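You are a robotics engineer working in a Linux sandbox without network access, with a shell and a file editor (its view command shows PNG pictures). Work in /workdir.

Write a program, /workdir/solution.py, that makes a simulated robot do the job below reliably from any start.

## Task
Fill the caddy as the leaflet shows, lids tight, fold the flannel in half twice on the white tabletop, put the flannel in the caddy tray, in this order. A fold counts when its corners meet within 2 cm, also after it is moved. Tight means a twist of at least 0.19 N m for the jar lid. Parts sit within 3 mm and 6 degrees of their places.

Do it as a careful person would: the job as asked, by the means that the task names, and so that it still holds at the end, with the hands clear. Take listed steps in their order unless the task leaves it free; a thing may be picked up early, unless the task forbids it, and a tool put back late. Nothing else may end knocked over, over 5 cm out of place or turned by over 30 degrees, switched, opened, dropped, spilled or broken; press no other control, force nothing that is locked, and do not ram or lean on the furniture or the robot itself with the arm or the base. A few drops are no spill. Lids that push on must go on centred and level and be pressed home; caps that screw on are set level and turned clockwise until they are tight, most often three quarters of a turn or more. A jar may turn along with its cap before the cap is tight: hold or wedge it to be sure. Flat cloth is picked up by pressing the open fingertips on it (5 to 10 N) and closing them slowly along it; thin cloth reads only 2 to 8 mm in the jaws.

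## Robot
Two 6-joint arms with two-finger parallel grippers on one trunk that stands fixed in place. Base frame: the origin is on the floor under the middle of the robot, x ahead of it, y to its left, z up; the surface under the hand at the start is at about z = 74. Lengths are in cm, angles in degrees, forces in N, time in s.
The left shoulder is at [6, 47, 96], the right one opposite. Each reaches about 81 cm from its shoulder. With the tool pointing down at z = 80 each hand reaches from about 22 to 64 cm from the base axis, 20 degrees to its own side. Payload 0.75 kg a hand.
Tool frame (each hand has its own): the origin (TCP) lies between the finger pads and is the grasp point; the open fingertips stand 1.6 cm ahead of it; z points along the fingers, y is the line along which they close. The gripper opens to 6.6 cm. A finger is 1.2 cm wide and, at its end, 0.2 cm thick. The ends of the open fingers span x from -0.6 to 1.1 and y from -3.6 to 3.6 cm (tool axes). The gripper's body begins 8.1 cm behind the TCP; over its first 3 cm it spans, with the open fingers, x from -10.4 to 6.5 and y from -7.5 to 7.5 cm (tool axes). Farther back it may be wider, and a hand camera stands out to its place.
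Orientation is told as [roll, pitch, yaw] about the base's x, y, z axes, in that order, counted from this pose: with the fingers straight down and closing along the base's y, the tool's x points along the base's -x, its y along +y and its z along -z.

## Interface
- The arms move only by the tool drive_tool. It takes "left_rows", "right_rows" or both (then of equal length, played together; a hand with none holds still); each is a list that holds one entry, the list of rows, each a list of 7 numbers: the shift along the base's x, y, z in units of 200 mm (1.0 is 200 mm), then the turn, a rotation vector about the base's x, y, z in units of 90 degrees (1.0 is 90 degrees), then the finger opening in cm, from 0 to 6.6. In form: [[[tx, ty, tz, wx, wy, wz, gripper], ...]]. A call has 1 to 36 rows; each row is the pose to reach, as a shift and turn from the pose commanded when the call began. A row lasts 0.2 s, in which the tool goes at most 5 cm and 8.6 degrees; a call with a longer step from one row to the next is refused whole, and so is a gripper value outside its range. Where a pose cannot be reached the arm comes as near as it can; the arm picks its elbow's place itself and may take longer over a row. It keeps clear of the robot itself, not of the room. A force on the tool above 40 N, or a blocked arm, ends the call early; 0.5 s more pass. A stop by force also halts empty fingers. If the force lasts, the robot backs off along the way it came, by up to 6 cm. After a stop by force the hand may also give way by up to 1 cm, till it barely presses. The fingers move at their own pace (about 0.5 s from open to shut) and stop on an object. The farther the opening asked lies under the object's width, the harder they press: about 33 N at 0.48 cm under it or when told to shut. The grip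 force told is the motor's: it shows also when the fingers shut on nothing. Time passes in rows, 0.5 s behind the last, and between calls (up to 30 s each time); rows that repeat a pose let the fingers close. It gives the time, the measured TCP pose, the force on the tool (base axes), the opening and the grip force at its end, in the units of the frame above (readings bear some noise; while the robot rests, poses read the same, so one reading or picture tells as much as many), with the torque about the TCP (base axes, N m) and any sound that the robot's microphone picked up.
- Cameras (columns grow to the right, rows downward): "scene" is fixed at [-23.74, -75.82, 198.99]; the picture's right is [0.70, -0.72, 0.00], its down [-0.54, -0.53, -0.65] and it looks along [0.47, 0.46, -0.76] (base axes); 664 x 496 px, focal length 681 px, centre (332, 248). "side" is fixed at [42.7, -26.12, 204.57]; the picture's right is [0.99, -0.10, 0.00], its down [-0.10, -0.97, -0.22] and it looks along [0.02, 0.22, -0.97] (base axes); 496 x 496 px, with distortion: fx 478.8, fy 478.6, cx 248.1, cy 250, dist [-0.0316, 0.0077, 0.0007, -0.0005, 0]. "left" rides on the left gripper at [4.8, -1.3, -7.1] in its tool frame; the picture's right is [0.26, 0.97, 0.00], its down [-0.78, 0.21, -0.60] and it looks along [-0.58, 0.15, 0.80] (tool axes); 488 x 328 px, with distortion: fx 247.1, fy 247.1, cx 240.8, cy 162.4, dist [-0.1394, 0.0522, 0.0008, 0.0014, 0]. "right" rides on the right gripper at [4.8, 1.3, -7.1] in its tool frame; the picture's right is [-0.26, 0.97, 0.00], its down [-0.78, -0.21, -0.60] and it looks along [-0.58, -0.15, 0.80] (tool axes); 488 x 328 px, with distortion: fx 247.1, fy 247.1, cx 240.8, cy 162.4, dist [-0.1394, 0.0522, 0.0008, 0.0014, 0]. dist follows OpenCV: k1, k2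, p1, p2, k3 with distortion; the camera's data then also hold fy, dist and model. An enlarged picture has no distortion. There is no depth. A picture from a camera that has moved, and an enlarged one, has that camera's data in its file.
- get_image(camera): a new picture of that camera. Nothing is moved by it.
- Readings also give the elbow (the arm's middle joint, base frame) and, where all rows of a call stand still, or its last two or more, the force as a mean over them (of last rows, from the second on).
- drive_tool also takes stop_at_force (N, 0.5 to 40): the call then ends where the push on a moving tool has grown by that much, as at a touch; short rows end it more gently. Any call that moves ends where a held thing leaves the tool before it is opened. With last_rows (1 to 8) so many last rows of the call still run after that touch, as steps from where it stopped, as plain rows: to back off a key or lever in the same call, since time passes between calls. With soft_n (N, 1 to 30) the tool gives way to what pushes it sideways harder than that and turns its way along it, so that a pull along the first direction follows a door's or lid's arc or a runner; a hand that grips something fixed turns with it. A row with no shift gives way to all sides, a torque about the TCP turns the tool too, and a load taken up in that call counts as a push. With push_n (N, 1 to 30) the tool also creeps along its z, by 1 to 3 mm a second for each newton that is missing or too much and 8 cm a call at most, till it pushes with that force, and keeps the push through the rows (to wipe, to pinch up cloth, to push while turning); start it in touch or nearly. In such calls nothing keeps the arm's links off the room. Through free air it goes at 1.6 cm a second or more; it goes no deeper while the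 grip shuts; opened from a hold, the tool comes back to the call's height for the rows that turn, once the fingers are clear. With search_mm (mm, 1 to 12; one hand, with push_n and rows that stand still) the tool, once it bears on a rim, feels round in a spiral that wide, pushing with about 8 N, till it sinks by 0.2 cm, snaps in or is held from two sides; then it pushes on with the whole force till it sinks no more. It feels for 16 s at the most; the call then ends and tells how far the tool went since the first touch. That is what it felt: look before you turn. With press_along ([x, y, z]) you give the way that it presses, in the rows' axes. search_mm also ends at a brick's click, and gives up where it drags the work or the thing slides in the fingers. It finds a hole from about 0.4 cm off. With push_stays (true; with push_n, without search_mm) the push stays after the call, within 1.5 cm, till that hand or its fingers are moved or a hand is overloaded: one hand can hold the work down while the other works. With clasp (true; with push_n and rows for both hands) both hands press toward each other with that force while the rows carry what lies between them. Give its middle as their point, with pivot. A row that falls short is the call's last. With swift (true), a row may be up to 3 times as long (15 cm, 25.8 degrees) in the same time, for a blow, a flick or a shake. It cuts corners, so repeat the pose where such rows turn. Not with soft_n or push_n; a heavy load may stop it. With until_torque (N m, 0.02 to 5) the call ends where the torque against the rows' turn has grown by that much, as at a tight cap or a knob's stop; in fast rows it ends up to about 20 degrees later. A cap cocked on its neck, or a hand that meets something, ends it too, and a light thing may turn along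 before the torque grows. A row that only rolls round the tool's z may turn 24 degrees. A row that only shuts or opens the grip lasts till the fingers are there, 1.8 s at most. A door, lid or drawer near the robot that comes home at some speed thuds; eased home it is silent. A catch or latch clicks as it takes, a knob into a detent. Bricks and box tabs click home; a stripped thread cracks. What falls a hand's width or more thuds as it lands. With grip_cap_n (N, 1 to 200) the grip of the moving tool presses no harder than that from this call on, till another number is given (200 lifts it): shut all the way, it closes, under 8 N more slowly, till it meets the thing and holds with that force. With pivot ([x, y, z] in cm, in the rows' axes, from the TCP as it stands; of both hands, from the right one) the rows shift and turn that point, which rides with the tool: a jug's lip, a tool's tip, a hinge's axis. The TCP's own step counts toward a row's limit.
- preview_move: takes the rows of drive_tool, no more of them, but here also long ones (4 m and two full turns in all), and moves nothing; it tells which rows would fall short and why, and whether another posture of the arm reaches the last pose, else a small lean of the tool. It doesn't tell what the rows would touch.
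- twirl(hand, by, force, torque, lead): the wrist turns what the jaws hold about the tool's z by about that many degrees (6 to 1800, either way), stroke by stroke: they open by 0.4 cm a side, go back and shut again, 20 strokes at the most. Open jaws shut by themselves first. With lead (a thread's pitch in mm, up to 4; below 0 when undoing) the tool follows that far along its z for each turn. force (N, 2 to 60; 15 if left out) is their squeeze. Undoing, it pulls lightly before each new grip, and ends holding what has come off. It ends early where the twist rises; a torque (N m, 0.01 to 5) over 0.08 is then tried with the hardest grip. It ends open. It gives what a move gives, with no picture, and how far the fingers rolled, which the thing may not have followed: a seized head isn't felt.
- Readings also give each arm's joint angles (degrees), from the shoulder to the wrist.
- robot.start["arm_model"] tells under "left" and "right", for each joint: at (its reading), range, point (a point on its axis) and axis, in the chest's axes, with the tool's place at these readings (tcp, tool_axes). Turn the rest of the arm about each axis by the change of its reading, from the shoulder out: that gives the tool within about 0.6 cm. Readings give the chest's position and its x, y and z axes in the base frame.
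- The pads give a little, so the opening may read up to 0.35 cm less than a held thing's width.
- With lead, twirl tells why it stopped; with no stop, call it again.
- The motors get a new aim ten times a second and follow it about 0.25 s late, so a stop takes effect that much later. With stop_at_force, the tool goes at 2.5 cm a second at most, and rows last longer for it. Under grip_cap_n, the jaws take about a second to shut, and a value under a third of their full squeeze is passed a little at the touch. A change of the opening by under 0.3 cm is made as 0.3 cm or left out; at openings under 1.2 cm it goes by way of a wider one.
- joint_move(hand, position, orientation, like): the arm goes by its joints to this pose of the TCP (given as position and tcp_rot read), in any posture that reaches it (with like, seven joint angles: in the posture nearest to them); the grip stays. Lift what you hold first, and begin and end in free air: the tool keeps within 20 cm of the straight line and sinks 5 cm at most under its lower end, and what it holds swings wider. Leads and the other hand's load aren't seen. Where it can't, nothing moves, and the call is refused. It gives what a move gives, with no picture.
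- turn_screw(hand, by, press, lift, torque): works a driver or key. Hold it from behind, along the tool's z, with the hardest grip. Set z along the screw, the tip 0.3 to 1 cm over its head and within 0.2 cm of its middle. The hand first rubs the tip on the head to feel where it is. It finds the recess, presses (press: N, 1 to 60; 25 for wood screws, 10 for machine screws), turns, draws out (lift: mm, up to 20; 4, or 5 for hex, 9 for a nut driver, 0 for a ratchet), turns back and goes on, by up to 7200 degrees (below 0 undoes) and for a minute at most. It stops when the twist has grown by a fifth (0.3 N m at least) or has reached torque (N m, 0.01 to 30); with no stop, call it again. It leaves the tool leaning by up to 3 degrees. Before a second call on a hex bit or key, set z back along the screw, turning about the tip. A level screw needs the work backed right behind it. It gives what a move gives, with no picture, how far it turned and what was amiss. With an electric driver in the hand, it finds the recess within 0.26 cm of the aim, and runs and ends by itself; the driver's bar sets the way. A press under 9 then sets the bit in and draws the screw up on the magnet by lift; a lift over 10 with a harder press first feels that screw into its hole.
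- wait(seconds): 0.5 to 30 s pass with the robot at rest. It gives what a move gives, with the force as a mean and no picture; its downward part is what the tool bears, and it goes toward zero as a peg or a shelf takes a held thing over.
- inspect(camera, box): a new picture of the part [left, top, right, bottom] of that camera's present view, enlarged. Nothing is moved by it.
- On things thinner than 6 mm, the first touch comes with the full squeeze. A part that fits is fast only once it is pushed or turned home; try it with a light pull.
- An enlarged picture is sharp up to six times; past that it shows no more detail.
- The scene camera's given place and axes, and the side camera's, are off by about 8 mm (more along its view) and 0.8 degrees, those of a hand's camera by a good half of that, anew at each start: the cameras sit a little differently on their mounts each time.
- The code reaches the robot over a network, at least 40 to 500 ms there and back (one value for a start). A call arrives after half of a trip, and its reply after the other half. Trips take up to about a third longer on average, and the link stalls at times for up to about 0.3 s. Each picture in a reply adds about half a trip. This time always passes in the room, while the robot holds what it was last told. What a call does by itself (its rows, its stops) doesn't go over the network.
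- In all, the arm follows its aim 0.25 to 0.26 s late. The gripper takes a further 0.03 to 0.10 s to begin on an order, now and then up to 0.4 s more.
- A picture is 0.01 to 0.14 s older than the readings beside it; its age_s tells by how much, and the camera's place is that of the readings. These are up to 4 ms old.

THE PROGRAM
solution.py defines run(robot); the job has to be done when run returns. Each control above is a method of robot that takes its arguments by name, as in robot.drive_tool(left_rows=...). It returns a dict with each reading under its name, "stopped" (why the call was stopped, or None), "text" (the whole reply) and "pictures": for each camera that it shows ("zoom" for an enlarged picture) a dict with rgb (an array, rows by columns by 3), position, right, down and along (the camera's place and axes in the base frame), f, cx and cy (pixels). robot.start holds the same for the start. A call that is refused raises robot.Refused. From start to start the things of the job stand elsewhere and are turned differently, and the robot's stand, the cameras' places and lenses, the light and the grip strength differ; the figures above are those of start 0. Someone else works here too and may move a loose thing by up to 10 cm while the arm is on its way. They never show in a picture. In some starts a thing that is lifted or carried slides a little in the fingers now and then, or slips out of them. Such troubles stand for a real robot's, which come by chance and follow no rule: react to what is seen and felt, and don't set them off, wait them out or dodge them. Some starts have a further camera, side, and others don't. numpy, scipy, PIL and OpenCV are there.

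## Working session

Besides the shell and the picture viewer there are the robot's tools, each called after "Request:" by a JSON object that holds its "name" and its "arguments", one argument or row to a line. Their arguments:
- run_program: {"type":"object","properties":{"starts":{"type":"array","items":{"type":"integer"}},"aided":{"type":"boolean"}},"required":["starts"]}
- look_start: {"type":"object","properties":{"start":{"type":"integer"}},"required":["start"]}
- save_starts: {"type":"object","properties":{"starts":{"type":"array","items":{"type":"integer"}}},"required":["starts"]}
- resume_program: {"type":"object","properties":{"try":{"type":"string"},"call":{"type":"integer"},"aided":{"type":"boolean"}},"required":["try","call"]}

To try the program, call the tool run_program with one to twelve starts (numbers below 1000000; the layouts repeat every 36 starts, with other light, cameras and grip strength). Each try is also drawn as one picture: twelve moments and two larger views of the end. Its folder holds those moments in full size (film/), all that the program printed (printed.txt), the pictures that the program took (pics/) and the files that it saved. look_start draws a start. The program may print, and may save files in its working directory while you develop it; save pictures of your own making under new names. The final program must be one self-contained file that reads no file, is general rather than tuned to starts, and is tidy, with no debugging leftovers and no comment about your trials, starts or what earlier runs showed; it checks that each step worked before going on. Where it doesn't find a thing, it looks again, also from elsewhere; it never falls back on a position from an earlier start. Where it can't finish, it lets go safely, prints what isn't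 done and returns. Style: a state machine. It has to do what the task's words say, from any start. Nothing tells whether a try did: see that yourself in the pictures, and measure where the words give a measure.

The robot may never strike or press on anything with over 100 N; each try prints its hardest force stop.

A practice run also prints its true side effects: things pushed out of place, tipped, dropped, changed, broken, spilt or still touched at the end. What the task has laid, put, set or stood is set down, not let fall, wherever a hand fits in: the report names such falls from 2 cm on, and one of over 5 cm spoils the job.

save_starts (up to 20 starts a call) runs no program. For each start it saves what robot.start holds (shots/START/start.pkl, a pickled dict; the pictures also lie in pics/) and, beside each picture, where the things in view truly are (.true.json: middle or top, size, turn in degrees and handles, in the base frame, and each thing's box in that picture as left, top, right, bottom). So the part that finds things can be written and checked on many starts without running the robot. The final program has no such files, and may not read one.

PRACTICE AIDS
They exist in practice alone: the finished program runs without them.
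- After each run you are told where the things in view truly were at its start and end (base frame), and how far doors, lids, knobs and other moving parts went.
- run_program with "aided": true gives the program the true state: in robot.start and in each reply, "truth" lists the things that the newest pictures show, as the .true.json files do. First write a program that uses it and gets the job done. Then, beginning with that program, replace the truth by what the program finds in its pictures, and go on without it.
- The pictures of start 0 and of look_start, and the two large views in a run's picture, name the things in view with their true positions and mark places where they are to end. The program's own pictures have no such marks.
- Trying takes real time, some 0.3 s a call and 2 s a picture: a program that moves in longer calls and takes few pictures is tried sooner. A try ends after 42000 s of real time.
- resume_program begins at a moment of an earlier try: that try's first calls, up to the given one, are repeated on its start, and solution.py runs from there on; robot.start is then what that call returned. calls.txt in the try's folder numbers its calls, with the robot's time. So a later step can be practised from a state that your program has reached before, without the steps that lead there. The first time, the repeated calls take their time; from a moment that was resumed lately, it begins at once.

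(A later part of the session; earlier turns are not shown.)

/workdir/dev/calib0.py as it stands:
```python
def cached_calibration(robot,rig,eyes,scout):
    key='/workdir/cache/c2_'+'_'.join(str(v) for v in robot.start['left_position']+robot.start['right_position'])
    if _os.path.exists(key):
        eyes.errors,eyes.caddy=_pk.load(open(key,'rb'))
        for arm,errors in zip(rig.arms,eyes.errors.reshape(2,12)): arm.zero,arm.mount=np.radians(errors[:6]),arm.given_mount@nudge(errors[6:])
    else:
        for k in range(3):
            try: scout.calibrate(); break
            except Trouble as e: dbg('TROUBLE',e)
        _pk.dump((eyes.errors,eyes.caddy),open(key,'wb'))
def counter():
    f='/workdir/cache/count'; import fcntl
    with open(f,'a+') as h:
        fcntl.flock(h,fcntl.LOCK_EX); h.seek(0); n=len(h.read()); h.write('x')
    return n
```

View /workdir/view/m.png

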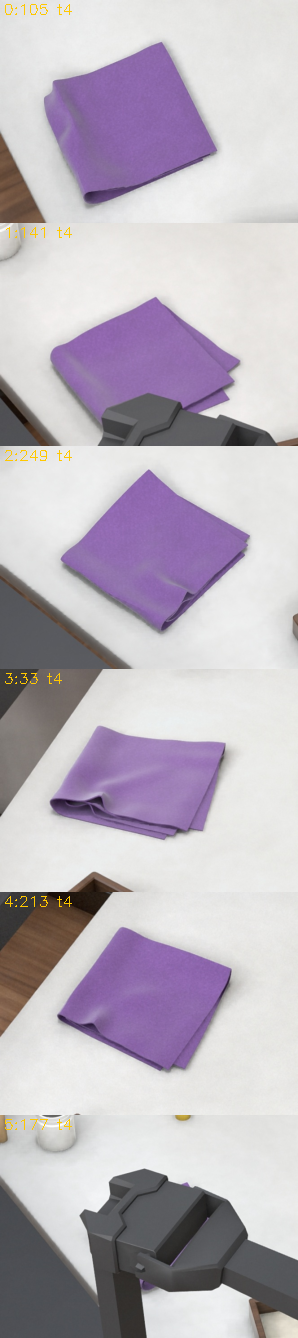

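```bash
cd /workdir; cat dev/cl11.py dev/cl12.py dev/cl13.py
```

```text
def lowest(arm): return carry(arm.pose,[[x,s*(arm.width/2+.1),1.6] for x in(-.6,.6) for s in(-1,1)])[:,2].min()
def bear(rig,spec,w,F,z=74.0):
    """spec arm->(R,point). puts the open tips down and bears with F; returns hold commands and touched points"""
    P={a:tip_pose(R,at_height(g,z)) for a,(R,g) in spec.items()}
    both(rig,{a:[shifted(P[a],7*UP),shifted(P[a],2.5*UP)] for a in P},grip=w); both(rig,{a:shifted(P[a],.9*UP) for a in P},pace=1.0)
    for k in range(2):
        if max(length((a.place-P[a][:3,3])[:2]) for a in P)>.08: rig.follow({a:a.line(shifted(P[a],.8*UP),1.0,least=3) for a in P})
    paths={a:a.line(shifted(P[a],-.9*UP),.3,least=4) for a in P}; rig.play({a:a.commands(paths[a]) for a in P})
    g={a:at_height(spec[a][1],lowest(a)) for a in P}; hold={}
    for a in P:
        q=a.joints_for(tip_pose(spec[a][0],g[a])); middle,half=a.slack(q); hold[a]=pressed(a,q+middle+half*np.sign(paths[a][-1]-paths[a][0]),F)
    rig.play({a:[hold[a]]*2 for a in P}); return hold,g
def shut(rig,hold,w,rows=3,to=0):
    ws=np.arange(w-.33,to,-.33).tolist()+[to]; seq=np.append(np.repeat(ws,rows),[to]*2); stop=''
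    for k in range(4):
        if not rig.play({a:[hold[a]]*len(seq) for a in hold},{a:seq for a in hold}): break
        stop+='S'; x=max(a.width for a in hold); seq=np.append(seq[seq<x-.15],[to]*3)
    return stop+' '.join('%s%.2f'%(a.side[0],a.width) for a in hold)
def fold_hang(robot,rig,eyes,RS,e,RS2,w,F,rows,end,d,half,lam=0,name='t',top=None):
    L,A=rig.left,rig.right; C=truec(robot,eyes); fw=RS[A][:,1]*np.sign(RS[A][0,1])
    hold,a=bear(rig,{k:(RS[k],e[k]) for k in e},w,F); log=['z%.2f/%.2f'%(a[L][2]-74,a[A][2]-74),shut(rig,hold,w,rows)]; log.append(((truec(robot,eyes)-C)@fw)[[2,1,0,3]].round(1))
    hang=14.85-w/2+.3; both(rig,{k:tip_pose(RS[k],a[k]+(hang+3.5)*UP) for k in e},1.5); D=truec(robot,eyes); log.append((D-tip(A))[[2,1,0,3],2].round(1)); save(name+'3',eyes.look('scene',(tip(A)+tip(L))/2-6*UP,13))
    P={k:taut(np.array([end[0],end[1]+s*half,a[k][2]+.15]),d,hang+5.2,hang+1.2,.8) for k,s in ((L,1),(A,-1))}
    both(rig,{k:tip_pose(RS2[k],P[k][0]+2*UP) for k in e},1.5); tips(rig,RS2,P)
    ws=[1,2,3,4,5,6,6]; rig.play({k:k.commands([k.joints_for(tip_pose(RS2[k],P[k][-1]+x*(.08*UP+.3*d))) for x in ws]) for k in e},{k:ws for k in e})
    both(rig,{k:shifted(k.pose,7*UP+1.5*d+s*Y) for k,s in ((L,1),(A,-1))},1.5); return log
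def first_fold(robot,rig,eyes,w=4.0,F=9,rows=2,xend=30):
    L,A=rig.left,rig.right; C=drag(robot,rig,eyes,27); lean=rad(14); both(rig,{k:shifted(k.pose,6*UP) for k in rig.arms}); along=unit(at_height(C[3]+C[0]-C[2]-C[1],0))
    e={L:(C[3]+C[0])/2-3.3*along,A:(C[2]+C[1])/2+3.3*along}; RS={L:hand_rotation(heading(-along),lean),A:hand_rotation(heading(along),lean)}
    both(rig,{k:[tip_pose(RS[k],e[k]+10*UP)] for k in e})
    log=fold_hang(robot,rig,eyes,RS,e,{L:hand_rotation(-math.pi/2,lean),A:hand_rotation(math.pi/2,lean)},w,F,rows,(xend,1),-X,11.65,name='f')
    expect([[xend+13.5,1+s*14.8,74] for s in (1,-1,-1,1)]); C=truec(robot,eyes); dbg('GAP1',*log,np.array([C[3]-C[0],C[2]-C[1]])[:,:2].round(1).tolist()); along=unit(at_height(C[3]+C[0]-C[2]-C[1],0))
    rotate_strip(rig,C.mean(0)-7*np.cross(along,UP),heading(along),np.array([39.5,1.5,74]),0,9,0); away(rig); return truec(robot,eyes)
def second_fold(robot,rig,eyes,C,w=6.6,F=11,rows=3,sl=11.8,sr=3.0,lean=22,xend=32,bias=0):
    L,A=rig.left,rig.right; fw=unit(at_height(C[3]+C[0]-C[2]-C[1],0)); lf=np.cross(UP,fw); m=C.mean(0)+bias*fw
    RS={L:hand_rotation(heading(lf),rad(lean),heading(-lf)),A:hand_rotation(heading(-lf),rad(lean),heading(lf))}; e={L:m+sl*lf,A:m+sr*lf}
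    both(rig,{k:tip_pose(RS[k],e[k]+12*UP+(3*lf if k is L else -3*lf)) for k in e})
    log=fold_hang(robot,rig,eyes,RS,e,{k:hand_rotation(s*math.pi/2,rad(lean),-s*math.pi/2) for k,s in ((L,1),(A,-1))},w,F,rows,(xend,1.5),-X,(sl-sr)/2+.05); away(rig)
    c=np.array([xend+12,-6,74]); expect([c]*4,[c,c-14.8*X,c+14.8*(Y-X),c+14.8*Y]); G=truec(robot,eyes); save('t4',eyes.look('scene',c+7*(Y-X),12)); dbg('FOLD2',*log,'END',rel(G,-X)); return G
def carry_pinch(robot,rig,eyes,G,a=7.4,b=7.4,ang=0,w=6.6,F=13,rows=3,H=11):
    """a: from the open end toward the spine, b: from the open side toward the crease"""
    A=rig.right; v=-X; c=at_height(G.mean(0),74); g=c+a*v+b*Y; yaw=-math.pi/2+rad(ang); R=hand_rotation(yaw,rad(10),yaw+math.pi)
    rig.move(A,tip_pose(R,g+12*UP)); hold,t=bear(rig,{A:(R,g)},w,F,74.2); log=['z%.2f'%(t[A][2]-74),shut(rig,hold,w,rows)]; D=truec(robot,eyes); log+=[((D-G)@v)[[2,1,0,3]].round(1),'grip '+rel(D,v)]; save('c1',eyes.look('right'))
    rig.play({A:A.commands(A.line(tip_pose(R,t[A]+H*UP),1.2))}); D=truec(robot,eyes); log+=[(D-tip(A))[[2,1,0,3],2].round(1),((D-tip(A))@v)[[2,1,0,3]].round(1)]; save('c2',eyes.look('scene',tip(A)-2*UP,10))
    mid=np.array([38,-2,0]); e=at_height(mid+(g-(c+7.4*(v+Y))),t[A][2]+.3); rig.play({A:A.commands(A.route([tip_pose(R,e+H*UP),tip_pose(R,e)],1.0))}); log.append('down '+rel(truec(robot,eyes),v))
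    press_on(rig,{A:A.line(tip_pose(R,e-.3*UP),.3,least=3)},5); rig.play({A:[A.q+A.lag]*22},{A:np.linspace(0,6.6,21)[1:]}); rig.move(A,shifted(A.pose,6*UP),pace=1.5); away(rig)
    D=truec(robot,eyes); save('c4',eyes.look('scene',at_height(mid,74),12)); dbg('CARRY',*log,'END',rel(D,v),'z',(D[:,2]-74).round(1),robot.truth['flannel'].get('lies_open'))
def resample(K,step=1.1):
    K=np.array(K,float); s=np.append(0,np.cumsum(length(np.diff(K[:,:2],axis=0)))); u=np.linspace(0,s[-1],int(s[-1]/step)+2)
    return np.array([np.interp(u,s,K[:,j]) for j in range(K.shape[1])]).T
def lay_two(rig,RS2,zs,end,d,half,hang,lam=0,kind='taut',h=.8):
    L,A=rig.left,rig.right; paths={}; l1=0
    K={'taut':[(hang+5.2,hang+1.2,lam),(9,7,.7*lam),(1.5,h,l1),(0,h,l1)],
       'drag':[(hang+9,hang+.5,10),(hang+7,hang-1.5,8),(hang,hang-3,3),(6,5.5,0),(1.5,h,l1),(0,h,l1)],
       'arc':[(hang+8,hang+1,lam),(hang+5.5,hang-1,lam),(hang-2,hang-3,lam),(4,5.5,.3*lam),(1,h,l1),(0,h,l1)]}[kind]
    for k,s in ((L,1),(A,-1)):
        paths[k]=[tip_at(turn(np.cross(-d,UP)*rad(l))@RS2[k],np.array([end[0],end[1]+s*half,zs[k]+.35+z])-r*d) for r,z,l in resample(K)]
    rig.follow({k:k.route([shifted(paths[k][0],3*UP)],1.5) for k in paths}); rig.follow({k:k.route([paths[k][0]],1.5)+[k.joints_for(p) for p in paths[k]] for k in paths}); return paths
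def let_go(rig,paths,d):
    ws=[1,2,3,4,5,6,6]; rig.play({k:k.commands([k.joints_for(shifted(paths[k][-1],x*(.1*UP+.35*d))) for x in ws]) for k in paths},{k:ws for k in paths})
    both(rig,{k:shifted(k.pose,7*UP+1.5*d+(Y if k is rig.left else -Y)) for k in paths},1.5)
def second_fold2(robot,rig,eyes,C,lays,w=5.2,F=11,rows=3,sl=11.8,sr=3.0,lean=22,xend=34,bias=0):
    L,A=rig.left,rig.right; fw=unit(at_height(C[3]+C[0]-C[2]-C[1],0)); lf=np.cross(UP,fw); m=C.mean(0)+bias*fw
    RS={L:hand_rotation(heading(lf),rad(lean),heading(-lf)),A:hand_rotation(heading(-lf),rad(lean),heading(lf))}; e={L:m+sl*lf,A:m+sr*lf}
    both(rig,{k:tip_pose(RS[k],e[k]+12*UP+(3*lf if k is L else -3*lf)) for k in e})
    hold,a=bear(rig,{k:(RS[k],e[k]) for k in e},w,F); log=[shut(rig,hold,w,rows)]; log.append(((truec(robot,eyes)-C)@fw)[[2,1,0,3]].round(1))
    hang=14.85-w/2+.3; RS2={k:hand_rotation(s*math.pi/2,rad(lean),-s*math.pi/2) for k,s in ((L,1),(A,-1))}
    for i,kw in enumerate(lays):
        both(rig,{k:tip_pose(RS[k],a[k]+(hang+3.5)*UP) for k in e},1.5); D=truec(robot,eyes); log.append('\n  hang z%s y%s'%((D-D[1])[[2,0,3],2].round(1),(D-D[1])[[2,0,3],1].round(1)))
        paths=lay_two(rig,RS2,{k:a[k][2] for k in a},(xend,1.5),-X,(sl-sr)/2+.05,hang,**kw); log.append('%s '%list(kw.values())+rel(truec(robot,eyes),-X))
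    let_go(rig,paths,-X); away(rig)
    c=np.array([xend+12,-6,74]); expect([c]*4,[c,c-14.8*X,c+14.8*(Y-X),c+14.8*Y]); G=truec(robot,eyes); save('t4',eyes.look('scene',c+7*(Y-X),12)); dbg('FOLD2',*log,'END',rel(G,-X)); return G
def survey_cloth(rig,eyes,scout,at,forward=X,z=74.1,arm=None):
    arm=arm or rig.right; v=scout.overlook(arm,at[0],at[1],30.0); P=cloth_border(v,z); C,seen=fit_sides(box_around(P,forward),P); return C,seen,v
def draw(name,v,C,P=None):
    im=(np.clip(v.image,0,1.1)**.8/1.08*255).astype(np.uint8)[:,:,::-1].copy()
    if P is not None:
        for u in v.project(P): cv2.circle(im,tuple(np.round(u).astype(int).tolist()),0,(0,255,0))
    for u in v.project(C): cv2.circle(im,tuple(np.clip(np.round(u),-999,999).astype(int).tolist()),4,(0,0,255))
    cv2.imwrite(name+'.jpg',im)
def land(rig,spec,w,F,z=74.1,pull=None):
    """spec arm->(R,point). gentle landing, then bear with F; pull: arm->shift made while bearing"""
    P={a:tip_pose(R,at_height(g,z)) for a,(R,g) in spec.items()}
    both(rig,{a:shifted(P[a],2.5*UP) for a in P},grip=w); both(rig,{a:shifted(P[a],.9*UP) for a in P},pace=1.0)
    for k in range(3):
        if max(length((a.place-P[a][:3,3])[:2]) for a in P)>.07: rig.follow({a:a.line(shifted(P[a],(.8-.1*k)*UP),1.0,least=3) for a in P})
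    pre={a:(a.place-P[a][:3,3]).round(2) for a in P}
    paths={a:a.line(P[a],.3,least=3) for a in P}; cs={a:a.commands(paths[a]) for a in P}
    rig.play({a:cs[a]+[pressed(a,cs[a][-1],f) for f in (2,4,5)] for a in P})
    g={a:at_height(spec[a][1],lowest(a)) for a in P}; hold={}; cmds={}
    mid={a:(a.place-P[a][:3,3]).round(2) for a in P}
    for a in P:
        q=a.joints_for(tip_pose(spec[a][0],g[a])); middle,half=a.slack(q); base=middle+half*np.sign(paths[a][-1]-paths[a][0])
        if pull: g[a]=g[a]+pull[a]
        q1=a.joints_for(tip_pose(spec[a][0],g[a])); cmds[a]=[pressed(a,q+(q1-q)*u+base,f) for u,f in ((.5,5),(1,5),(1,(5+F)/2),(1,F))]; hold[a]=cmds[a][-1]
    rig.play(cmds); dbg('LAND',*[np.concatenate([pre[a][:2],mid[a],(tip(a)-g[a])[:2]]).round(2) for a in P]); return hold,g
def centre_by_eye(rig,eyes,arm,C,across,z,name=None):
    """C: estimate. returns corners refit in this arm's picture"""
    v=eyes.look(arm.side); P=cloth_border(v,z); D,seen=fit_sides(C,P)
    if name: draw(name,v,D,P)
    return D,seen
def spot(C,side,inset):
    """point of the midline between near and far edge, inset from the left (side=1) or right (-1) edge"""
    l,r=(C[0]+C[3])/2,(C[1]+C[2])/2; u=unit(l-r); return l-inset*u if side>0 else r+inset*u
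def drag2(robot,rig,eyes,C,x=27,y=1.0,W=30.3):
    L,Rr=rig.left,rig.right; lean=math.radians(10); RS={L:hand_rotation(-math.pi/2,lean),Rr:hand_rotation(math.pi/2,lean)}
    along=unit(at_height(C[0]-C[1],0)); inward=np.cross(along,UP)
    a={L:C[0]+3*inward-2.5*along,Rr:C[1]+3*inward+2.5*along}; b={L:np.array([x+3,y+W/2-2.5,0]),Rr:np.array([x+3,y+2.5-W/2,0])}
    both(rig,{k:[shifted(k.pose,max(0,88-k.place[2])*UP),tip_pose(RS[k],a[k]+12*UP)] for k in a},grip=2.0)
    hold,a=land(rig,{k:(RS[k],a[k]) for k in a},2.0,5); b={k:at_height(b[k],a[k][2]) for k in a}
    press_on(rig,{k:[k.joints_for(tip_pose(RS[k],p)) for p in np.linspace(a[k],b[k],14)] for k in a},5)
    both(rig,{k:tip_pose(RS[k],b[k]+3*UP) for k in a},1.5); return np.array([[x,y+14.85,74.1],[x,y-14.85,74.1],[x+29.7,y-14.85,74.1],[x+29.7,y+14.85,74.1]])
def lay_one(rig,RS2,zs,end,d,half,hang,kind,h=.8): return lay_two(rig,RS2,zs,end,d,half,hang,0,kind,h)
def first_fold2(robot,rig,eyes,scout,w=4.0,F=7,rows=2,xend=30,sd=2.5,pull=.3):
    L,A=rig.left,rig.right; C,seen,v=survey_cloth(rig,eyes,scout,(46,5)); dbg('SEE0',(C-truec(robot,eyes))[:,:2].ravel().round(2),seen); draw('s0',v,C)
    C=drag2(robot,rig,eyes,C); lean=rad(14); both(rig,{k:shifted(k.pose,6*UP) for k in rig.arms}); along=Y
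    RS={L:hand_rotation(heading(-along),lean),A:hand_rotation(heading(along),lean)}
    both(rig,{k:[tip_pose(RS[k],spot(C,s,sd)+13*UP)] for k,s in ((L,1),(A,-1))},grip=w); T=truec(robot,eyes); e={}
    for k,s in ((L,1),(A,-1)):
        D,seen=centre_by_eye(rig,eyes,k,C,X,74.1,'s'+k.side[0]); e[k]=spot(D,s,sd); dbg('SEE1',k.side,(e[k]-spot(T,s,sd))[:2].round(2),seen,length(D-np.roll(D,-1,0)).round(1),length(T-np.roll(T,-1,0)).round(1))
    along=unit(at_height(e[L]-e[A],0)); RS={L:hand_rotation(heading(-along),lean),A:hand_rotation(heading(along),lean)}; fw=np.cross(along,UP)
    hold,a=land(rig,{k:(RS[k],e[k]) for k in e},w,F,pull={L:pull*along,A:-pull*along}); log=[shut(rig,hold,w,rows)]; log.append(((truec(robot,eyes)-T)@fw)[[2,1,0,3]].round(1)); save('f1',eyes.look('right',tip(A)+.5*UP,4))
    hang=14.85-w/2+.3; both(rig,{k:tip_pose(RS[k],a[k]+(hang+3.5)*UP) for k in e},1.5); D=truec(robot,eyes); log.append((D-tip(A))[[2,1,0,3],2].round(1))
    paths=lay_one(rig,{L:hand_rotation(-math.pi/2,lean),A:hand_rotation(math.pi/2,lean)},{k:a[k][2] for k in a},(xend,1),-X,length(a[L]-a[A])/2,hang,'taut'); let_go(rig,paths,-X)
    expect([[xend+13.5,1+s*14.8,74] for s in (1,-1,-1,1)]); C=truec(robot,eyes); dbg('GAP1',*log,np.array([C[3]-C[0],C[2]-C[1]])[:,:2].round(1).tolist(),robot.truth['flannel'].get('size')); along=unit(at_height(C[3]+C[0]-C[2]-C[1],0))
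    rotate_strip(rig,C.mean(0)-7*np.cross(along,UP),heading(along),np.array([39.5,1.5,74]),0,9,0); return np.array([[39.5+a*14.85,1.5+b*7.5,74.2] for a,b in ((-1,1),(-1,-1),(1,-1),(1,1))])
def second_fold3(robot,rig,eyes,C,lays,w=6.6,F=11,rows=3,sl=3.0,sr=2.5,lean=22,xend=30,pull=.25):
    L,A=rig.left,rig.right; lf=Y; RS={L:hand_rotation(heading(lf),rad(lean),heading(-lf)),A:hand_rotation(heading(-lf),rad(lean),heading(lf))}
    both(rig,{k:tip_pose(RS[k],spot(C,s,d)+13*UP+s*2*lf) for k,s,d in ((L,1,sl),(A,-1,sr))},grip=w); T=truec(robot,eyes); e={}; fT=unit(at_height(T[3]+T[0]-T[2]-T[1],0))
    for k,s,d in ((L,1,sl),(A,-1,sr)):
        D,seen=centre_by_eye(rig,eyes,k,C,X,74.2,'t'+k.side[0]); e[k]=spot(D,s,d); dbg('SEE2',k.side,round((e[k]-T.mean(0))@fT,2),round((e[k]-T.mean(0))@np.cross(UP,fT),2),seen,length(D-np.roll(D,-1,0)).round(1),'hd',np.degrees([heading(D[2]+D[3]-D[0]-D[1]),heading(fT)]).round(1))
    fw=unit(D[2]+D[3]-D[0]-D[1]); lf=np.cross(UP,fw); RS={L:hand_rotation(heading(lf),rad(lean),heading(-lf)),A:hand_rotation(heading(-lf),rad(lean),heading(lf))}
    hold,a=land(rig,{k:(RS[k],e[k]) for k in e},w,F,73.9,pull={L:pull*lf,A:-pull*lf}); log=[shut(rig,hold,w,rows)]; log.append(((truec(robot,eyes)-T)@fw)[[2,1,0,3]].round(1)); save('t1',eyes.look('right',tip(A)+.5*UP,5))
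    hang=14.85-w/2+.3; RS2={k:hand_rotation(s*math.pi/2,rad(lean),-s*math.pi/2) for k,s in ((L,1),(A,-1))}
    for i,kw in enumerate(lays):
        both(rig,{k:tip_pose(RS[k],a[k]+(hang+3.5)*UP) for k in e},1.5); D=truec(robot,eyes); log.append('\n  hang z%s y%s'%((D-D[1])[[2,0,3],2].round(1),(D-D[1])[[2,0,3],1].round(1)))
        paths=lay_two(rig,RS2,{k:a[k][2] for k in a},(xend,1.5),-X,length(a[L]-a[A])/2,hang,**kw); log.append('%s '%list(kw.values())+rel(truec(robot,eyes),-X))
    let_go(rig,paths,-X); away(rig)
    c=np.array([xend+12,-6,74]); expect([c]*4,[c,c-14.8*X,c+14.8*(Y-X),c+14.8*Y]); G=truec(robot,eyes); save('t4',eyes.look('scene',c+7*(Y-X),12)); dbg('FOLD2',*log,'END',rel(G,-X)); return G
```

```bash
cd /workdir
cat dev/harness.py | head -80; cat dev/grid.sh dev/mk.sh; grep -n "def look" -A32 src/40_eyes.py
```

```text
# ---- development harness (never part of the final program) ----
import pickle as _pk, time as _tm, os as _os
class Logged:
    def __init__(self, robot):
        self._r = robot; self.start = robot.start; self.Refused = robot.Refused
        self.n = 0; self.truth = {}
        self._f = open('log.pkl', 'wb')
        self._put('start', {}, robot.start)
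    def _put(self, name, kw, r):
        d = {k: v for k, v in r.items() if k != 'pictures'}
        d['pictures'] = {c: {k: v for k, v in p.items() if k != 'rgb'} for c, p in r.get('pictures', {}).items()}
        for t in r.get('truth') or []: self.truth[t['name']] = t
        _pk.dump((self.n, name, kw, d), self._f); self._f.flush()
    def __getattr__(self, name):
        fn = getattr(self._r, name)
        def call(**kw):
            self.n += 1
            try: r = fn(**kw)
            except self.Refused as e:
                self._put(name, kw, {'refused': str(e)}); raise
            self._put(name, kw, r)
            return r
        return call
_dbg = open('debug.txt', 'w')
def dbg(*a):
    with np.printoptions(precision=2, suppress=True, linewidth=200):
        print(*[round(float(x), 2) if isinstance(x, (float, np.floating)) else x for x in a], file=_dbg, flush=True)

def run(robot):
    import traceback
    try: main(robot)
    except Exception: dbg('CRASH',traceback.format_exc()[-700:])
#!/bin/bash
# usage: grid.sh RUN scale name1 name2 ...
cd /workdir; r=$1; sc=$2; shift 2; python3 - <<P
import glob,cv2,numpy as np,re
ds=glob.glob('runs/${r}_*'); names="$*".split()
def var(d):
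    m=re.search(r'VAR (\d+)',open(d+'/debug.txt').read()); return int(m.group(1)) if m else 0
rows=[]; W,H=int(664*$sc),int(496*$sc)
for d in sorted(ds,key=var):
    row=[]
    for n in names:
        im=cv2.imread(f'{d}/{n}.jpg'); im=np.zeros((H,W,3),np.uint8) if im is None else cv2.resize(im,(W,H),interpolation=cv2.INTER_AREA)
        cv2.putText(im,f'{var(d)}:{d.split("start")[1]} {n}',(3,14),0,.5,(0,200,255),1); row.append(im)
    rows.append(np.hstack(row))
cv2.imwrite('view/m.png',np.vstack(rows))
P
#!/bin/bash
cd /workdir; rm -f cache/count; cat src/*.py dev/harness.py dev/calib0.py dev/show.py dev/cl[0-9].py dev/cl1[0-9].py "$@" > solution.py; python3 -m py_compile solution.py && echo ok
37:    def look(self, camera, at=None, radius=0.0):
38-        """A new picture; given a point and a radius, enlarged to show that ball."""
39-        box = None if at is None else self.box(camera, at, radius)
40-        if box:
41-            picture = self.rig.robot.inspect(camera=camera, box=box)["pictures"]["zoom"]
42-        else:
43-            picture = self.rig.robot.get_image(camera=camera)["pictures"][camera]
44-        arm = self.arms.get(camera)
45-        if arm:
46-            arm.q = arm.kin.backward(given_pose(picture) @ inverse(arm.given_mount))
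47-        view = View(picture, self.camera_pose(camera), self.white[camera])
48-        if arm:
49-            for finger in finger_points(arm.width):
50-                view.hide(carry(arm.pose, finger))
51-        return view
52-
53-    def box(self, camera, at, radius):
54-        lens = self.lenses[camera]
55-        local = carry(inverse(self.camera_pose(camera)), at)
56-        half = max(lens.focal[0] * radius / max(local[2], 1.0), lens.size[1] / 12)
57-        if half > 0.45 * lens.size[1]:
58-            return None
59-        middle = np.clip(lens.image_of(local), half, lens.size - half)
60-        return [int(v) for v in (*(middle - half), *(middle + half))]
61-
62-    def note(self, arm, view, fit):
63-        """Keep what a hand's picture of the caddy tells about the arm."""
64-        noise = np.linalg.inv(fit.information + 1e-2 * np.eye(6)) + np.diag([0.02] * 3 + [0.04] * 3) ** 2
65-        self.sightings.append(Sighting(arm.side, arm.q.copy(), inverse(view.pose) @ fit.pose,
66-                                       np.linalg.cholesky(np.linalg.inv(noise)).T))
67-
68-    def residuals(self, values):
69-        result = []
```

```bash
cd /workdir && cat src/20_arm.py; grep -n "def hand_rotation" -A12 src/10_geometry.py; grep -h -E "^def (tip_pose|tip_at|tip|both|press_on|pressed|rotate_strip|truec|rel|away|expect|save)\(" -A9 dev/cl[0-9].py dev/show.py | grep -v '^--' | cut -c1-260 | head -120
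```

```text
TIP = np.array([0.0, 0.0, 1.6])


class Arm:
    """One arm: where it truly is, and which commands take it to a pose.

    The joints read off by constant angles (zero) and the camera sits a little
    off its given place (mount); both are found by calibration. Each joint also
    rests beside its command, by its sag under gravity and by its friction.
    """

    OPEN = 6.6
    SAG = np.radians([0.0, 0.14, 0.11, 0.42, 0.40, 0.0])
    FRICTION = np.radians([0.14, 0.19, 0.10, 0.15, 0.18, 0.16])
    GIVE = np.radians([0.14, 0.14, 0.11, 0.42, 0.40, 0.40])
    LOAD_FRICTION = np.radians([0.0, 0.08, 0.08, 0.0, 0.0, 0.0])

    def __init__(self, side, start):
        self.side = side
        self.kin = Kinematics(start["arm_model"][side], np.array(start["chest position"]))
        self.read(start)
        self.zero = np.zeros(6)
        self.given_mount = inverse(self.kin.forward(self.q)) @ given_pose(start["pictures"][side])
        self.mount = self.given_mount
        self.lag = self.slack(self.q)[0]
        self.grip = self.OPEN

    def read(self, reply):
        side = self.side
        turned = Rotation.from_euler("xyz", reply[side + "_tcp_rot"], degrees=True).as_matrix()
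        self.q = self.kin.backward(frame(turned @ HAND_DOWN, reply[side + "_position"]))
        self.width = reply[side + "_grip_width"]
        self.force = np.array(reply.get(side + "_mean force") or reply[side + "_contact_force"])
        self.moment = np.array(reply[side + "_moment"])

    @property
    def pose(self):
        return self.pose_at(self.q)

    @property
    def place(self):
        return self.pose[:3, 3]

    def pose_at(self, q):
        return self.kin.forward(q + self.zero)

    def joints_for(self, pose):
        return self.kin.backward(pose) - self.zero

    def reaches(self, pose, elbow=32.0):
        """Whether the pose is in reach, clear of joint limits and of a stretched elbow."""
        q = self.joints_for(pose)
        margin = np.radians([5, 3, 3, 95, 4, 6])
        return bool(np.all(q > self.kin.low + margin) and np.all(q < self.kin.high - margin)
                    and math.radians(elbow) < q[2] < math.radians(152) and q[4] > 0.25)

    def bearing(self, point):
        return heading(point - self.kin.shoulder)

    def slack(self, q):
        """Middle and half width of the band in which a command moves no joint."""
        pose, axes, pivots = self.kin.chain(q)
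        weights = ((7.8, (pivots[1] + pivots[2]) / 2, 2), (7.8, (pivots[2] + pivots[3]) / 2, 3),
                   (8.8, pivots[4] + 9.0 * pose[:3, 2] - 1.5 * pose[:3, 0], 6))
        load = np.zeros(6)
        for weight, point, joints in weights:
            load[:joints] += (axes * np.cross((point - pivots) / 100, -weight * UP)).sum(1)[:joints]
        return -self.SAG * load, self.FRICTION + self.LOAD_FRICTION * np.abs(load)

    def line(self, goal, pace, start=None, least=2):
        """Joint angles, one set a row, along a straight line with a soft start and end."""
        q0 = self.q if start is None else start
        q1, begin = self.joints_for(goal), self.pose_at(q0)
        shift = goal[:3, 3] - begin[:3, 3]
        tip = swing(begin[:3, 2], goal[:3, 2])
        turning = math.degrees(length(tip) + abs(q1[5] - q0[5]) / 2)
        count = max(least, math.ceil(1.3 * max(length(shift) / pace, turning / min(7.0, 3 * pace))))
        steps = np.minimum(np.minimum(np.arange(1, count + 1), np.arange(count, 0, -1)),
                           max(1.0, count / 4))
        path = []
        for part in np.cumsum(steps) / steps.sum():
            pose = frame(turn(tip * part) @ begin[:3, :3], begin[:3, 3] + shift * part)
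            path.append(np.append(self.joints_for(pose)[:5], q0[5] + (q1[5] - q0[5]) * part))
        return path

    def route(self, goals, pace):
        path = []
        for goal in goals:
            path += self.line(goal, pace, path[-1] if path else None)
        return path

    def commands(self, path):
        """Joint commands that make the joints follow the path despite sag and friction."""
        middle, half = self.slack(self.q)
        side = np.clip((self.lag - middle) / half, -1, 1)
        result, before = [], self.q
        for q in path:
            side = np.clip(side + (q - before) / math.radians(0.04), -1, 1)
            middle, half = self.slack(q)
            result.append(q + middle + half * side)
            before = q
        return result

    def pressing(self, command, force):
        """The command, moved on so far that the fingertips bear down with that force."""
        return command + self.GIVE * self.kin.torques(command, -force * UP, carry(self.kin.forward(command), TIP))

    def relax(self, gain):
        """In free air the lag lies within the slack: draw the estimate toward it."""
        middle, half = self.slack(self.q)
        self.lag += gain * (np.clip(self.lag, middle - half, middle + half) - self.lag)


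class Rig:
    """Both arms, and the calls that move them."""

    def __init__(self, robot):
        self.robot = robot
        self.left = Arm("left", robot.start)
        self.right = Arm("right", robot.start)
        self.arms = (self.left, self.right)

    def other(self, arm):
        return self.right if arm is self.left else self.left

    def call(self, name, **arguments):
        aims = [arm.q + arm.lag for arm in self.arms]
        reply = getattr(self.robot, name)(**arguments)
        for arm, aim in zip(self.arms, aims):
            arm.read(reply)
            arm.lag = aim - arm.q
        return reply

    def play(self, commands, grips=None, **options):
        """Send joint commands ({arm: one a row}); returns why the arms stopped early, or None."""
        arms = list(commands)
        count = max(len(commands[arm]) for arm in arms)
        tracks = {}
        for arm in arms:
            grip = np.atleast_1d((grips or {}).get(arm, arm.grip))
            tracks[arm] = np.array([np.append(commands[arm][min(k, len(commands[arm]) - 1)],
                                              grip[min(k, len(grip) - 1)]) for k in range(count)])
        tracks = self.subdivide(tracks)
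        while len(tracks[arms[0]]):
            rows = {arm: self.rows(arm, tracks[arm][:36]) for arm in arms}
            count = min(len(some) for some in rows.values())
            reply = self.call("drive_tool", **{arm.side + "_rows": [rows[arm][:count]] for arm in arms},
                              **options)
            for arm in arms:
                arm.grip = float(tracks[arm][count - 1, 6])
                arm.lag = tracks[arm][count - 1, :6] - arm.q
                tracks[arm] = tracks[arm][count:]
            if reply["stopped"]:
                for arm in arms:
                    arm.lag = np.zeros(6)
                return reply["stopped"]
            if "out of reach" in reply["text"]:
                for arm in arms:
                    arm.lag = arm.slack(arm.q)[0]
                return "a hand is out of reach"
        return None

    @staticmethod
    def subdivide(tracks):
        """Put in rows wherever a step would be longer than the robot takes."""
        last = {arm: np.append(arm.q + arm.lag, tracks[arm][0, 6]) for arm in tracks}
        result = {arm: [] for arm in tracks}
        for rows in zip(*tracks.values()):
            need = 1
            for arm, row in zip(tracks, rows):
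                step = inverse(arm.kin.forward(last[arm])) @ arm.kin.forward(row)
                need = max(need, math.ceil(length(step[:3, 3]) / 4.6),
                           math.ceil(math.degrees(length(turn_of(step[:3, :3]))) / 8.0))
            for arm, row in zip(tracks, rows):
                result[arm] += list(np.linspace(last[arm], row, need + 1)[1:])
                last[arm] = row
        return {arm: np.array(rows) for arm, rows in result.items()}

    @staticmethod
    def rows(arm, track):
        """The track's first rows, as far as they stay within a half turn."""
        base, rows = arm.kin.forward(arm.q + arm.lag), []
        for row in track:
            pose = arm.kin.forward(row)
            turned = np.degrees(turn_of(pose[:3, :3] @ base[:3, :3].T))
            if length(turned) > 170:
                break
            rows.append([float(v) for v in (*(pose[:3, 3] - base[:3, 3]) / 20, *turned / 90,
                                            np.clip(row[6], 0, Arm.OPEN))])
        return rows

    def follow(self, paths, grips=None, touching=False, **options):
        """Run joint paths ({arm: path}); a stop is a trouble."""
        stop = self.play({arm: arm.commands(path) for arm, path in paths.items()}, grips, **options)
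        if stop:
            raise Trouble(stop)
        if not touching:
            for arm in paths:
                arm.relax(0.6)

    def move(self, arm, *goals, pace=3.5, grip=None, touching=False):
        self.follow({arm: arm.route(goals, pace)}, None if grip is None else {arm: grip}, touching)

    def settle(self, arm, goal, tip=0.0, within=0.05, tries=6):
        """Correct the hand until the point that far ahead of the TCP is on its goal."""
        for attempt in range(tries + 1):
            miss = carry(goal, tip * UP) - carry(arm.pose, tip * UP)
            if (length(miss[:2]) < within and abs(miss[2]) < 3 * within) or attempt == tries:
                return length(miss[:2])
            self.follow({arm: arm.line(goal, 1.0, least=3)})

    def press(self, arm, goal, force, pace=0.6):
        """Move to the goal and bear down there; returns how far the hand stays above it."""
        commands = arm.commands(arm.line(goal, pace, least=3))
        forces = np.linspace(0, force, 2 + math.ceil(force / 4))[1:]
        stop = self.play({arm: commands + [arm.pressing(commands[-1], f) for f in forces]})
        if stop:
            raise Trouble(stop)
        return arm.place[2] - goal[2, 3]

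    def set_grip(self, arm, width, rows=2, **options):
        widths = np.linspace(arm.grip, width, rows + 1)[1:] if rows > 2 else width
        return self.play({arm: [arm.q + arm.lag] * rows}, {arm: widths}, **options)
89:def hand_rotation(yaw, lean=0.0, lean_heading=None):
90-    """Fingers down, turned by yaw, then tipped by lean toward lean_heading."""
91-    way = toward(yaw if lean_heading is None else lean_heading)
92-    return turn(np.cross(way, UP) * lean) @ rot_z(yaw) @ HAND_DOWN
def tip_pose(R,p):
    low=max((R@np.array([x,0,1.6]))[2]*-1 for x in (-.6,.6))
    o=np.array(p,float)-R@np.array([0,0,1.6]); o[2]=p[2]+low
    return frame(R,o)
COMPL=np.radians([0.14,0.14,0.11,0.42,0.40,0.4])
def pressed(arm,q,force):
    return q+COMPL*arm.kin.torques(q,-force*UP,carry(arm.pose_at(q),[0,0,1.6]))
def save(name,view,scale=1):
    cv2.imwrite(name+'.jpg',(np.clip(view.image,0,1.1)**.8/1.08*255).astype(np.uint8)[:,:,::-1])
def corners_true(robot,eyes):
    T=robot.truth; c=T['caddy']; M=eyes.caddy@inverse(table_pose(*c['centre'][:2],c['yaw']))
    return carry(M,T['flannel']['own_corners'])
def both(rig,goals,pace=3.5,grip=None):
    rig.follow({a:a.route(g if isinstance(g,list) else [g],pace) for a,g in goals.items()},None if grip is None else {a:grip for a in goals})
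def press_on(rig,paths,F):
    cmd={a:[pressed(a,c,F) for c in a.commands(p)] for a,p in paths.items()}
    s=rig.play(cmd)
    if s: dbg('STOP',s)
def pinch(rig,spec,w,F=7):
    both(rig,{a:[tip_pose(R,g+5*UP),tip_pose(R,g+1.5*UP)] for a,(R,g) in spec.items()},grip=w)
    both(rig,{a:tip_pose(R,g+.3*UP) for a,(R,g) in spec.items()},pace=1)
    press_on(rig,{a:a.line(tip_pose(R,g),1.0) for a,(R,g) in spec.items()},F)
    dbg('pressed',*[a.place-tip_pose(*spec[a])[:3,3] for a in spec],*[a.force for a in spec])
    s=rig.play({a:[a.q+a.lag]*9 for a in spec},{a:np.linspace(w,0,7)[1:] for a in spec}); dbg('width',s,*[a.width for a in spec])
def away(rig):
    both(rig,{a:[shifted(a.pose,8*UP),frame(hand_rotation(a.bearing(p)),p)] for a,p in ((rig.left,np.array([32,38,100.])),(rig.right,np.array([24,-76,102.])))})
def drag(robot,rig,eyes,x=23.9,y=1.0):
    L,Rr=rig.left,rig.right; eyes.look('scene'); C=corners_true(robot,eyes)
    lean=math.radians(10); RS={L:hand_rotation(-math.pi/2,lean),Rr:hand_rotation(math.pi/2,lean)}
    along=unit(at_height(C[0]-C[1],0)); inward=np.cross(along,UP); W=28.8
    a={L:at_height(C[0]+3*inward-2.5*along,74.2),Rr:at_height(C[1]+3*inward+2.5*along,74.2)}
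    b={L:np.array([x+3,y+W/2-2.5,74.2]),Rr:np.array([x+3,y+2.5-W/2,74.2])}
    both(rig,{k:[tip_pose(RS[k],a[k]+12*UP),tip_pose(RS[k],a[k]+1*UP)] for k in a},grip=2.0)
    press_on(rig,{k:k.line(tip_pose(RS[k],a[k]),1.0) for k in a},5)
def truec(robot,eyes):
    eyes.look('scene'); T=robot.truth
    if not hasattr(eyes,'M'):
        c=[t for t in robot.start['truth'] if t['name']=='caddy'][0]; eyes.M=eyes.caddy@inverse(table_pose(*c['centre'][:2],c['yaw']))
    return carry(eyes.M,T['flannel']['own_corners'])
def fold1(robot,rig,eyes,xend=29,yend=2):
    L,Rr=rig.left,rig.right
    C=drag(robot,rig,eyes,27); lean=math.radians(14)
    along=unit(at_height(C[3]+C[0]-C[2]-C[1],0)); sd=4
    RS={L:hand_rotation(heading(-along),lean),Rr:hand_rotation(heading(along),lean)}
def tip(arm): return carry(arm.pose,[0,0,1.6])
def fold2(robot,rig,eyes,C,side=4.5,w=4.8,tilt=4,rel='a',k=0.0,h=1.1):
    L=rig.left; out=unit(at_height(C[0]+C[3]-C[1]-C[2],0)); fw=np.cross(out,UP)
    c=C[[0,3]]; e=c.mean(0)+side*fw; e=e+out*(max(c@out)-e@out)
    log=edge_grab(rig,eyes,L,e,out,w,w-.7,9,tilt); a=tip(L); R=L.pose[:3,:3]
    D=truec(robot,eyes); hem=29.7-(a-D[[1,2]].mean(0))@out
    def target(D): return at_height(D[[1,2]].mean(0)+side*fw+(hem+k)*out,74+h)
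    b=target(D); span=length((b-a)[:2]); P=arc(a,b+2.5*UP+1.5*out,.42*span,20)
    R=hand_rotation(heading(fw),math.radians(8),heading(-out))
    tips(rig,{L:R},{L:P[:7]}); E=truec(robot,eyes); lifted=E[[0,3],2]-74
def tip_at(R,p): return frame(R,p-R@np.array([0,0,1.6]))
def fold1c(robot,rig,eyes,xm=39.5,yend=10.5):
    L,Rr=rig.left,rig.right
    C=drag(robot,rig,eyes,27); lean=math.radians(14)
    along=unit(at_height(C[3]+C[0]-C[2]-C[1],0)); sd=3.3
    RS={L:hand_rotation(heading(-along),lean),Rr:hand_rotation(heading(along),lean)}
    e={L:(C[3]+C[0])/2-sd*along,Rr:(C[2]+C[1])/2+sd*along}; half=length(e[L]-e[Rr])/2
    both(rig,{k:[shifted(k.pose,6*UP),tip_pose(RS[k],e[k]+8*UP)] for k in e})
    a=pinch3(rig,{k:(RS[k],e[k]) for k in e},4.2)
    both(rig,{k:tip_pose(RS[k],a[k]+17*UP) for k in e},1.5); m0=(a[L]+a[Rr])/2+17*UP; h0=heading(along)
def rotate_strip(rig,m0,h0,m1,h1,half=9):
    L,Rr=rig.left,rig.right
    def poses(u,up=0):
        m=at_height(m0+(m1-m0)*u,74.1+up); h=h0+(h1-h0)*u; ax=toward(h); r={}
        for k,s in ((L,1),(Rr,-1)):
            p=m+s*half*ax; t=math.radians(16)*unit(toward(k.bearing(p))-.6*s*ax)
            r[k]=tip_at(hand_rotation(h,length(t),heading(t)),p)
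        return r
    both(rig,{k:[poses(0,10)[k],poses(0,1.5)[k]] for k in rig.arms},grip=.6)
    press_on(rig,{k:k.line(poses(0)[k],.8) for k in rig.arms},4)
def rotate_strip(rig,m0,h0,m1,h1,half=9,off=0,grow=.35):
    L,Rr=rig.left,rig.right
    def poses(u,up=0):
        m=at_height(m0+(m1-m0)*u,74.1+up); h=h0+(h1-h0)*u; ax=toward(h); r={}
        for k,s in ((L,1),(Rr,-1)):
            p=m+(off+s*(half+grow*u))*ax
            r[k]=tip_pose(hand_rotation(h-(math.pi/2 if s>0 else 0),math.radians(18)),p)
        return r
    both(rig,{k:[poses(0,10)[k],poses(0,1.5)[k]] for k in rig.arms},grip=1.5)
    press_on(rig,{k:k.line(poses(0)[k],.8) for k in rig.arms},4)
def expect(C,O=None): pass
def tips_of(arm,pose=None):
    return carry(arm.pose if pose is None else pose,[[0,s*(arm.width/2+.1),1.6] for s in (-1,1)])
def level(rig,arm,R,g,F=4):
    h=[]; rig.move(arm,tip_pose(R,g+5*UP),grip=6.6)
    for k,s in enumerate((-1,1)):
        P=shifted(tip_pose(R@rot_x(s*math.radians(4)),g),.24*UP)
        rig.move(arm,shifted(P,1.0*UP),pace=1.2); press_on(rig,{arm:arm.line(P,.4,least=4)},F); h.append(tips_of(arm)[k,2]); rig.move(arm,shifted(arm.pose,1.2*UP),pace=1.2)
    return R@rot_x((h[0]-h[1])/6.8),np.mean(h),math.degrees((h[0]-h[1])/6.8)
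def ridge(rig,arm,R,g,w,F,step=.35,fade=None):
def rel(C,v):
    D=C-C[1]; return ' '.join('%.1f/%.1f'%(-D[k]@v,D[k]@np.cross(v,UP)) for k in (2,0,3))+' s%.2f'%spread(C)
def fold_strip(robot,rig,eyes,xend=30,yend=1,w=4.0,off=0):
    L,Rr=rig.left,rig.right
    C=drag(robot,rig,eyes,27); lean=rad(14); both(rig,{k:shifted(k.pose,6*UP) for k in rig.arms}); along=unit(at_height(C[3]+C[0]-C[2]-C[1],0))
    e={L:(C[3]+C[0])/2-3.3*along+off*X,Rr:(C[2]+C[1])/2+3.3*along+off*X}; RS={L:hand_rotation(heading(-along),lean),Rr:hand_rotation(heading(along),lean)}
    both(rig,{k:[tip_pose(RS[k],e[k]+10*UP)] for k in e}); a=pinch3(rig,{k:(RS[k],e[k]) for k in e},w,7)
    RS={L:hand_rotation(-math.pi/2,lean),Rr:hand_rotation(math.pi/2,lean)}; half=11.65
    both(rig,{k:tip_pose(RS[k],a[k]+16*UP) for k in e},1.5)
    P={k:taut(np.array([xend,yend+s*half,74.15]),-X,18,14,.7) for k,s in ((L,1),(Rr,-1))}
```

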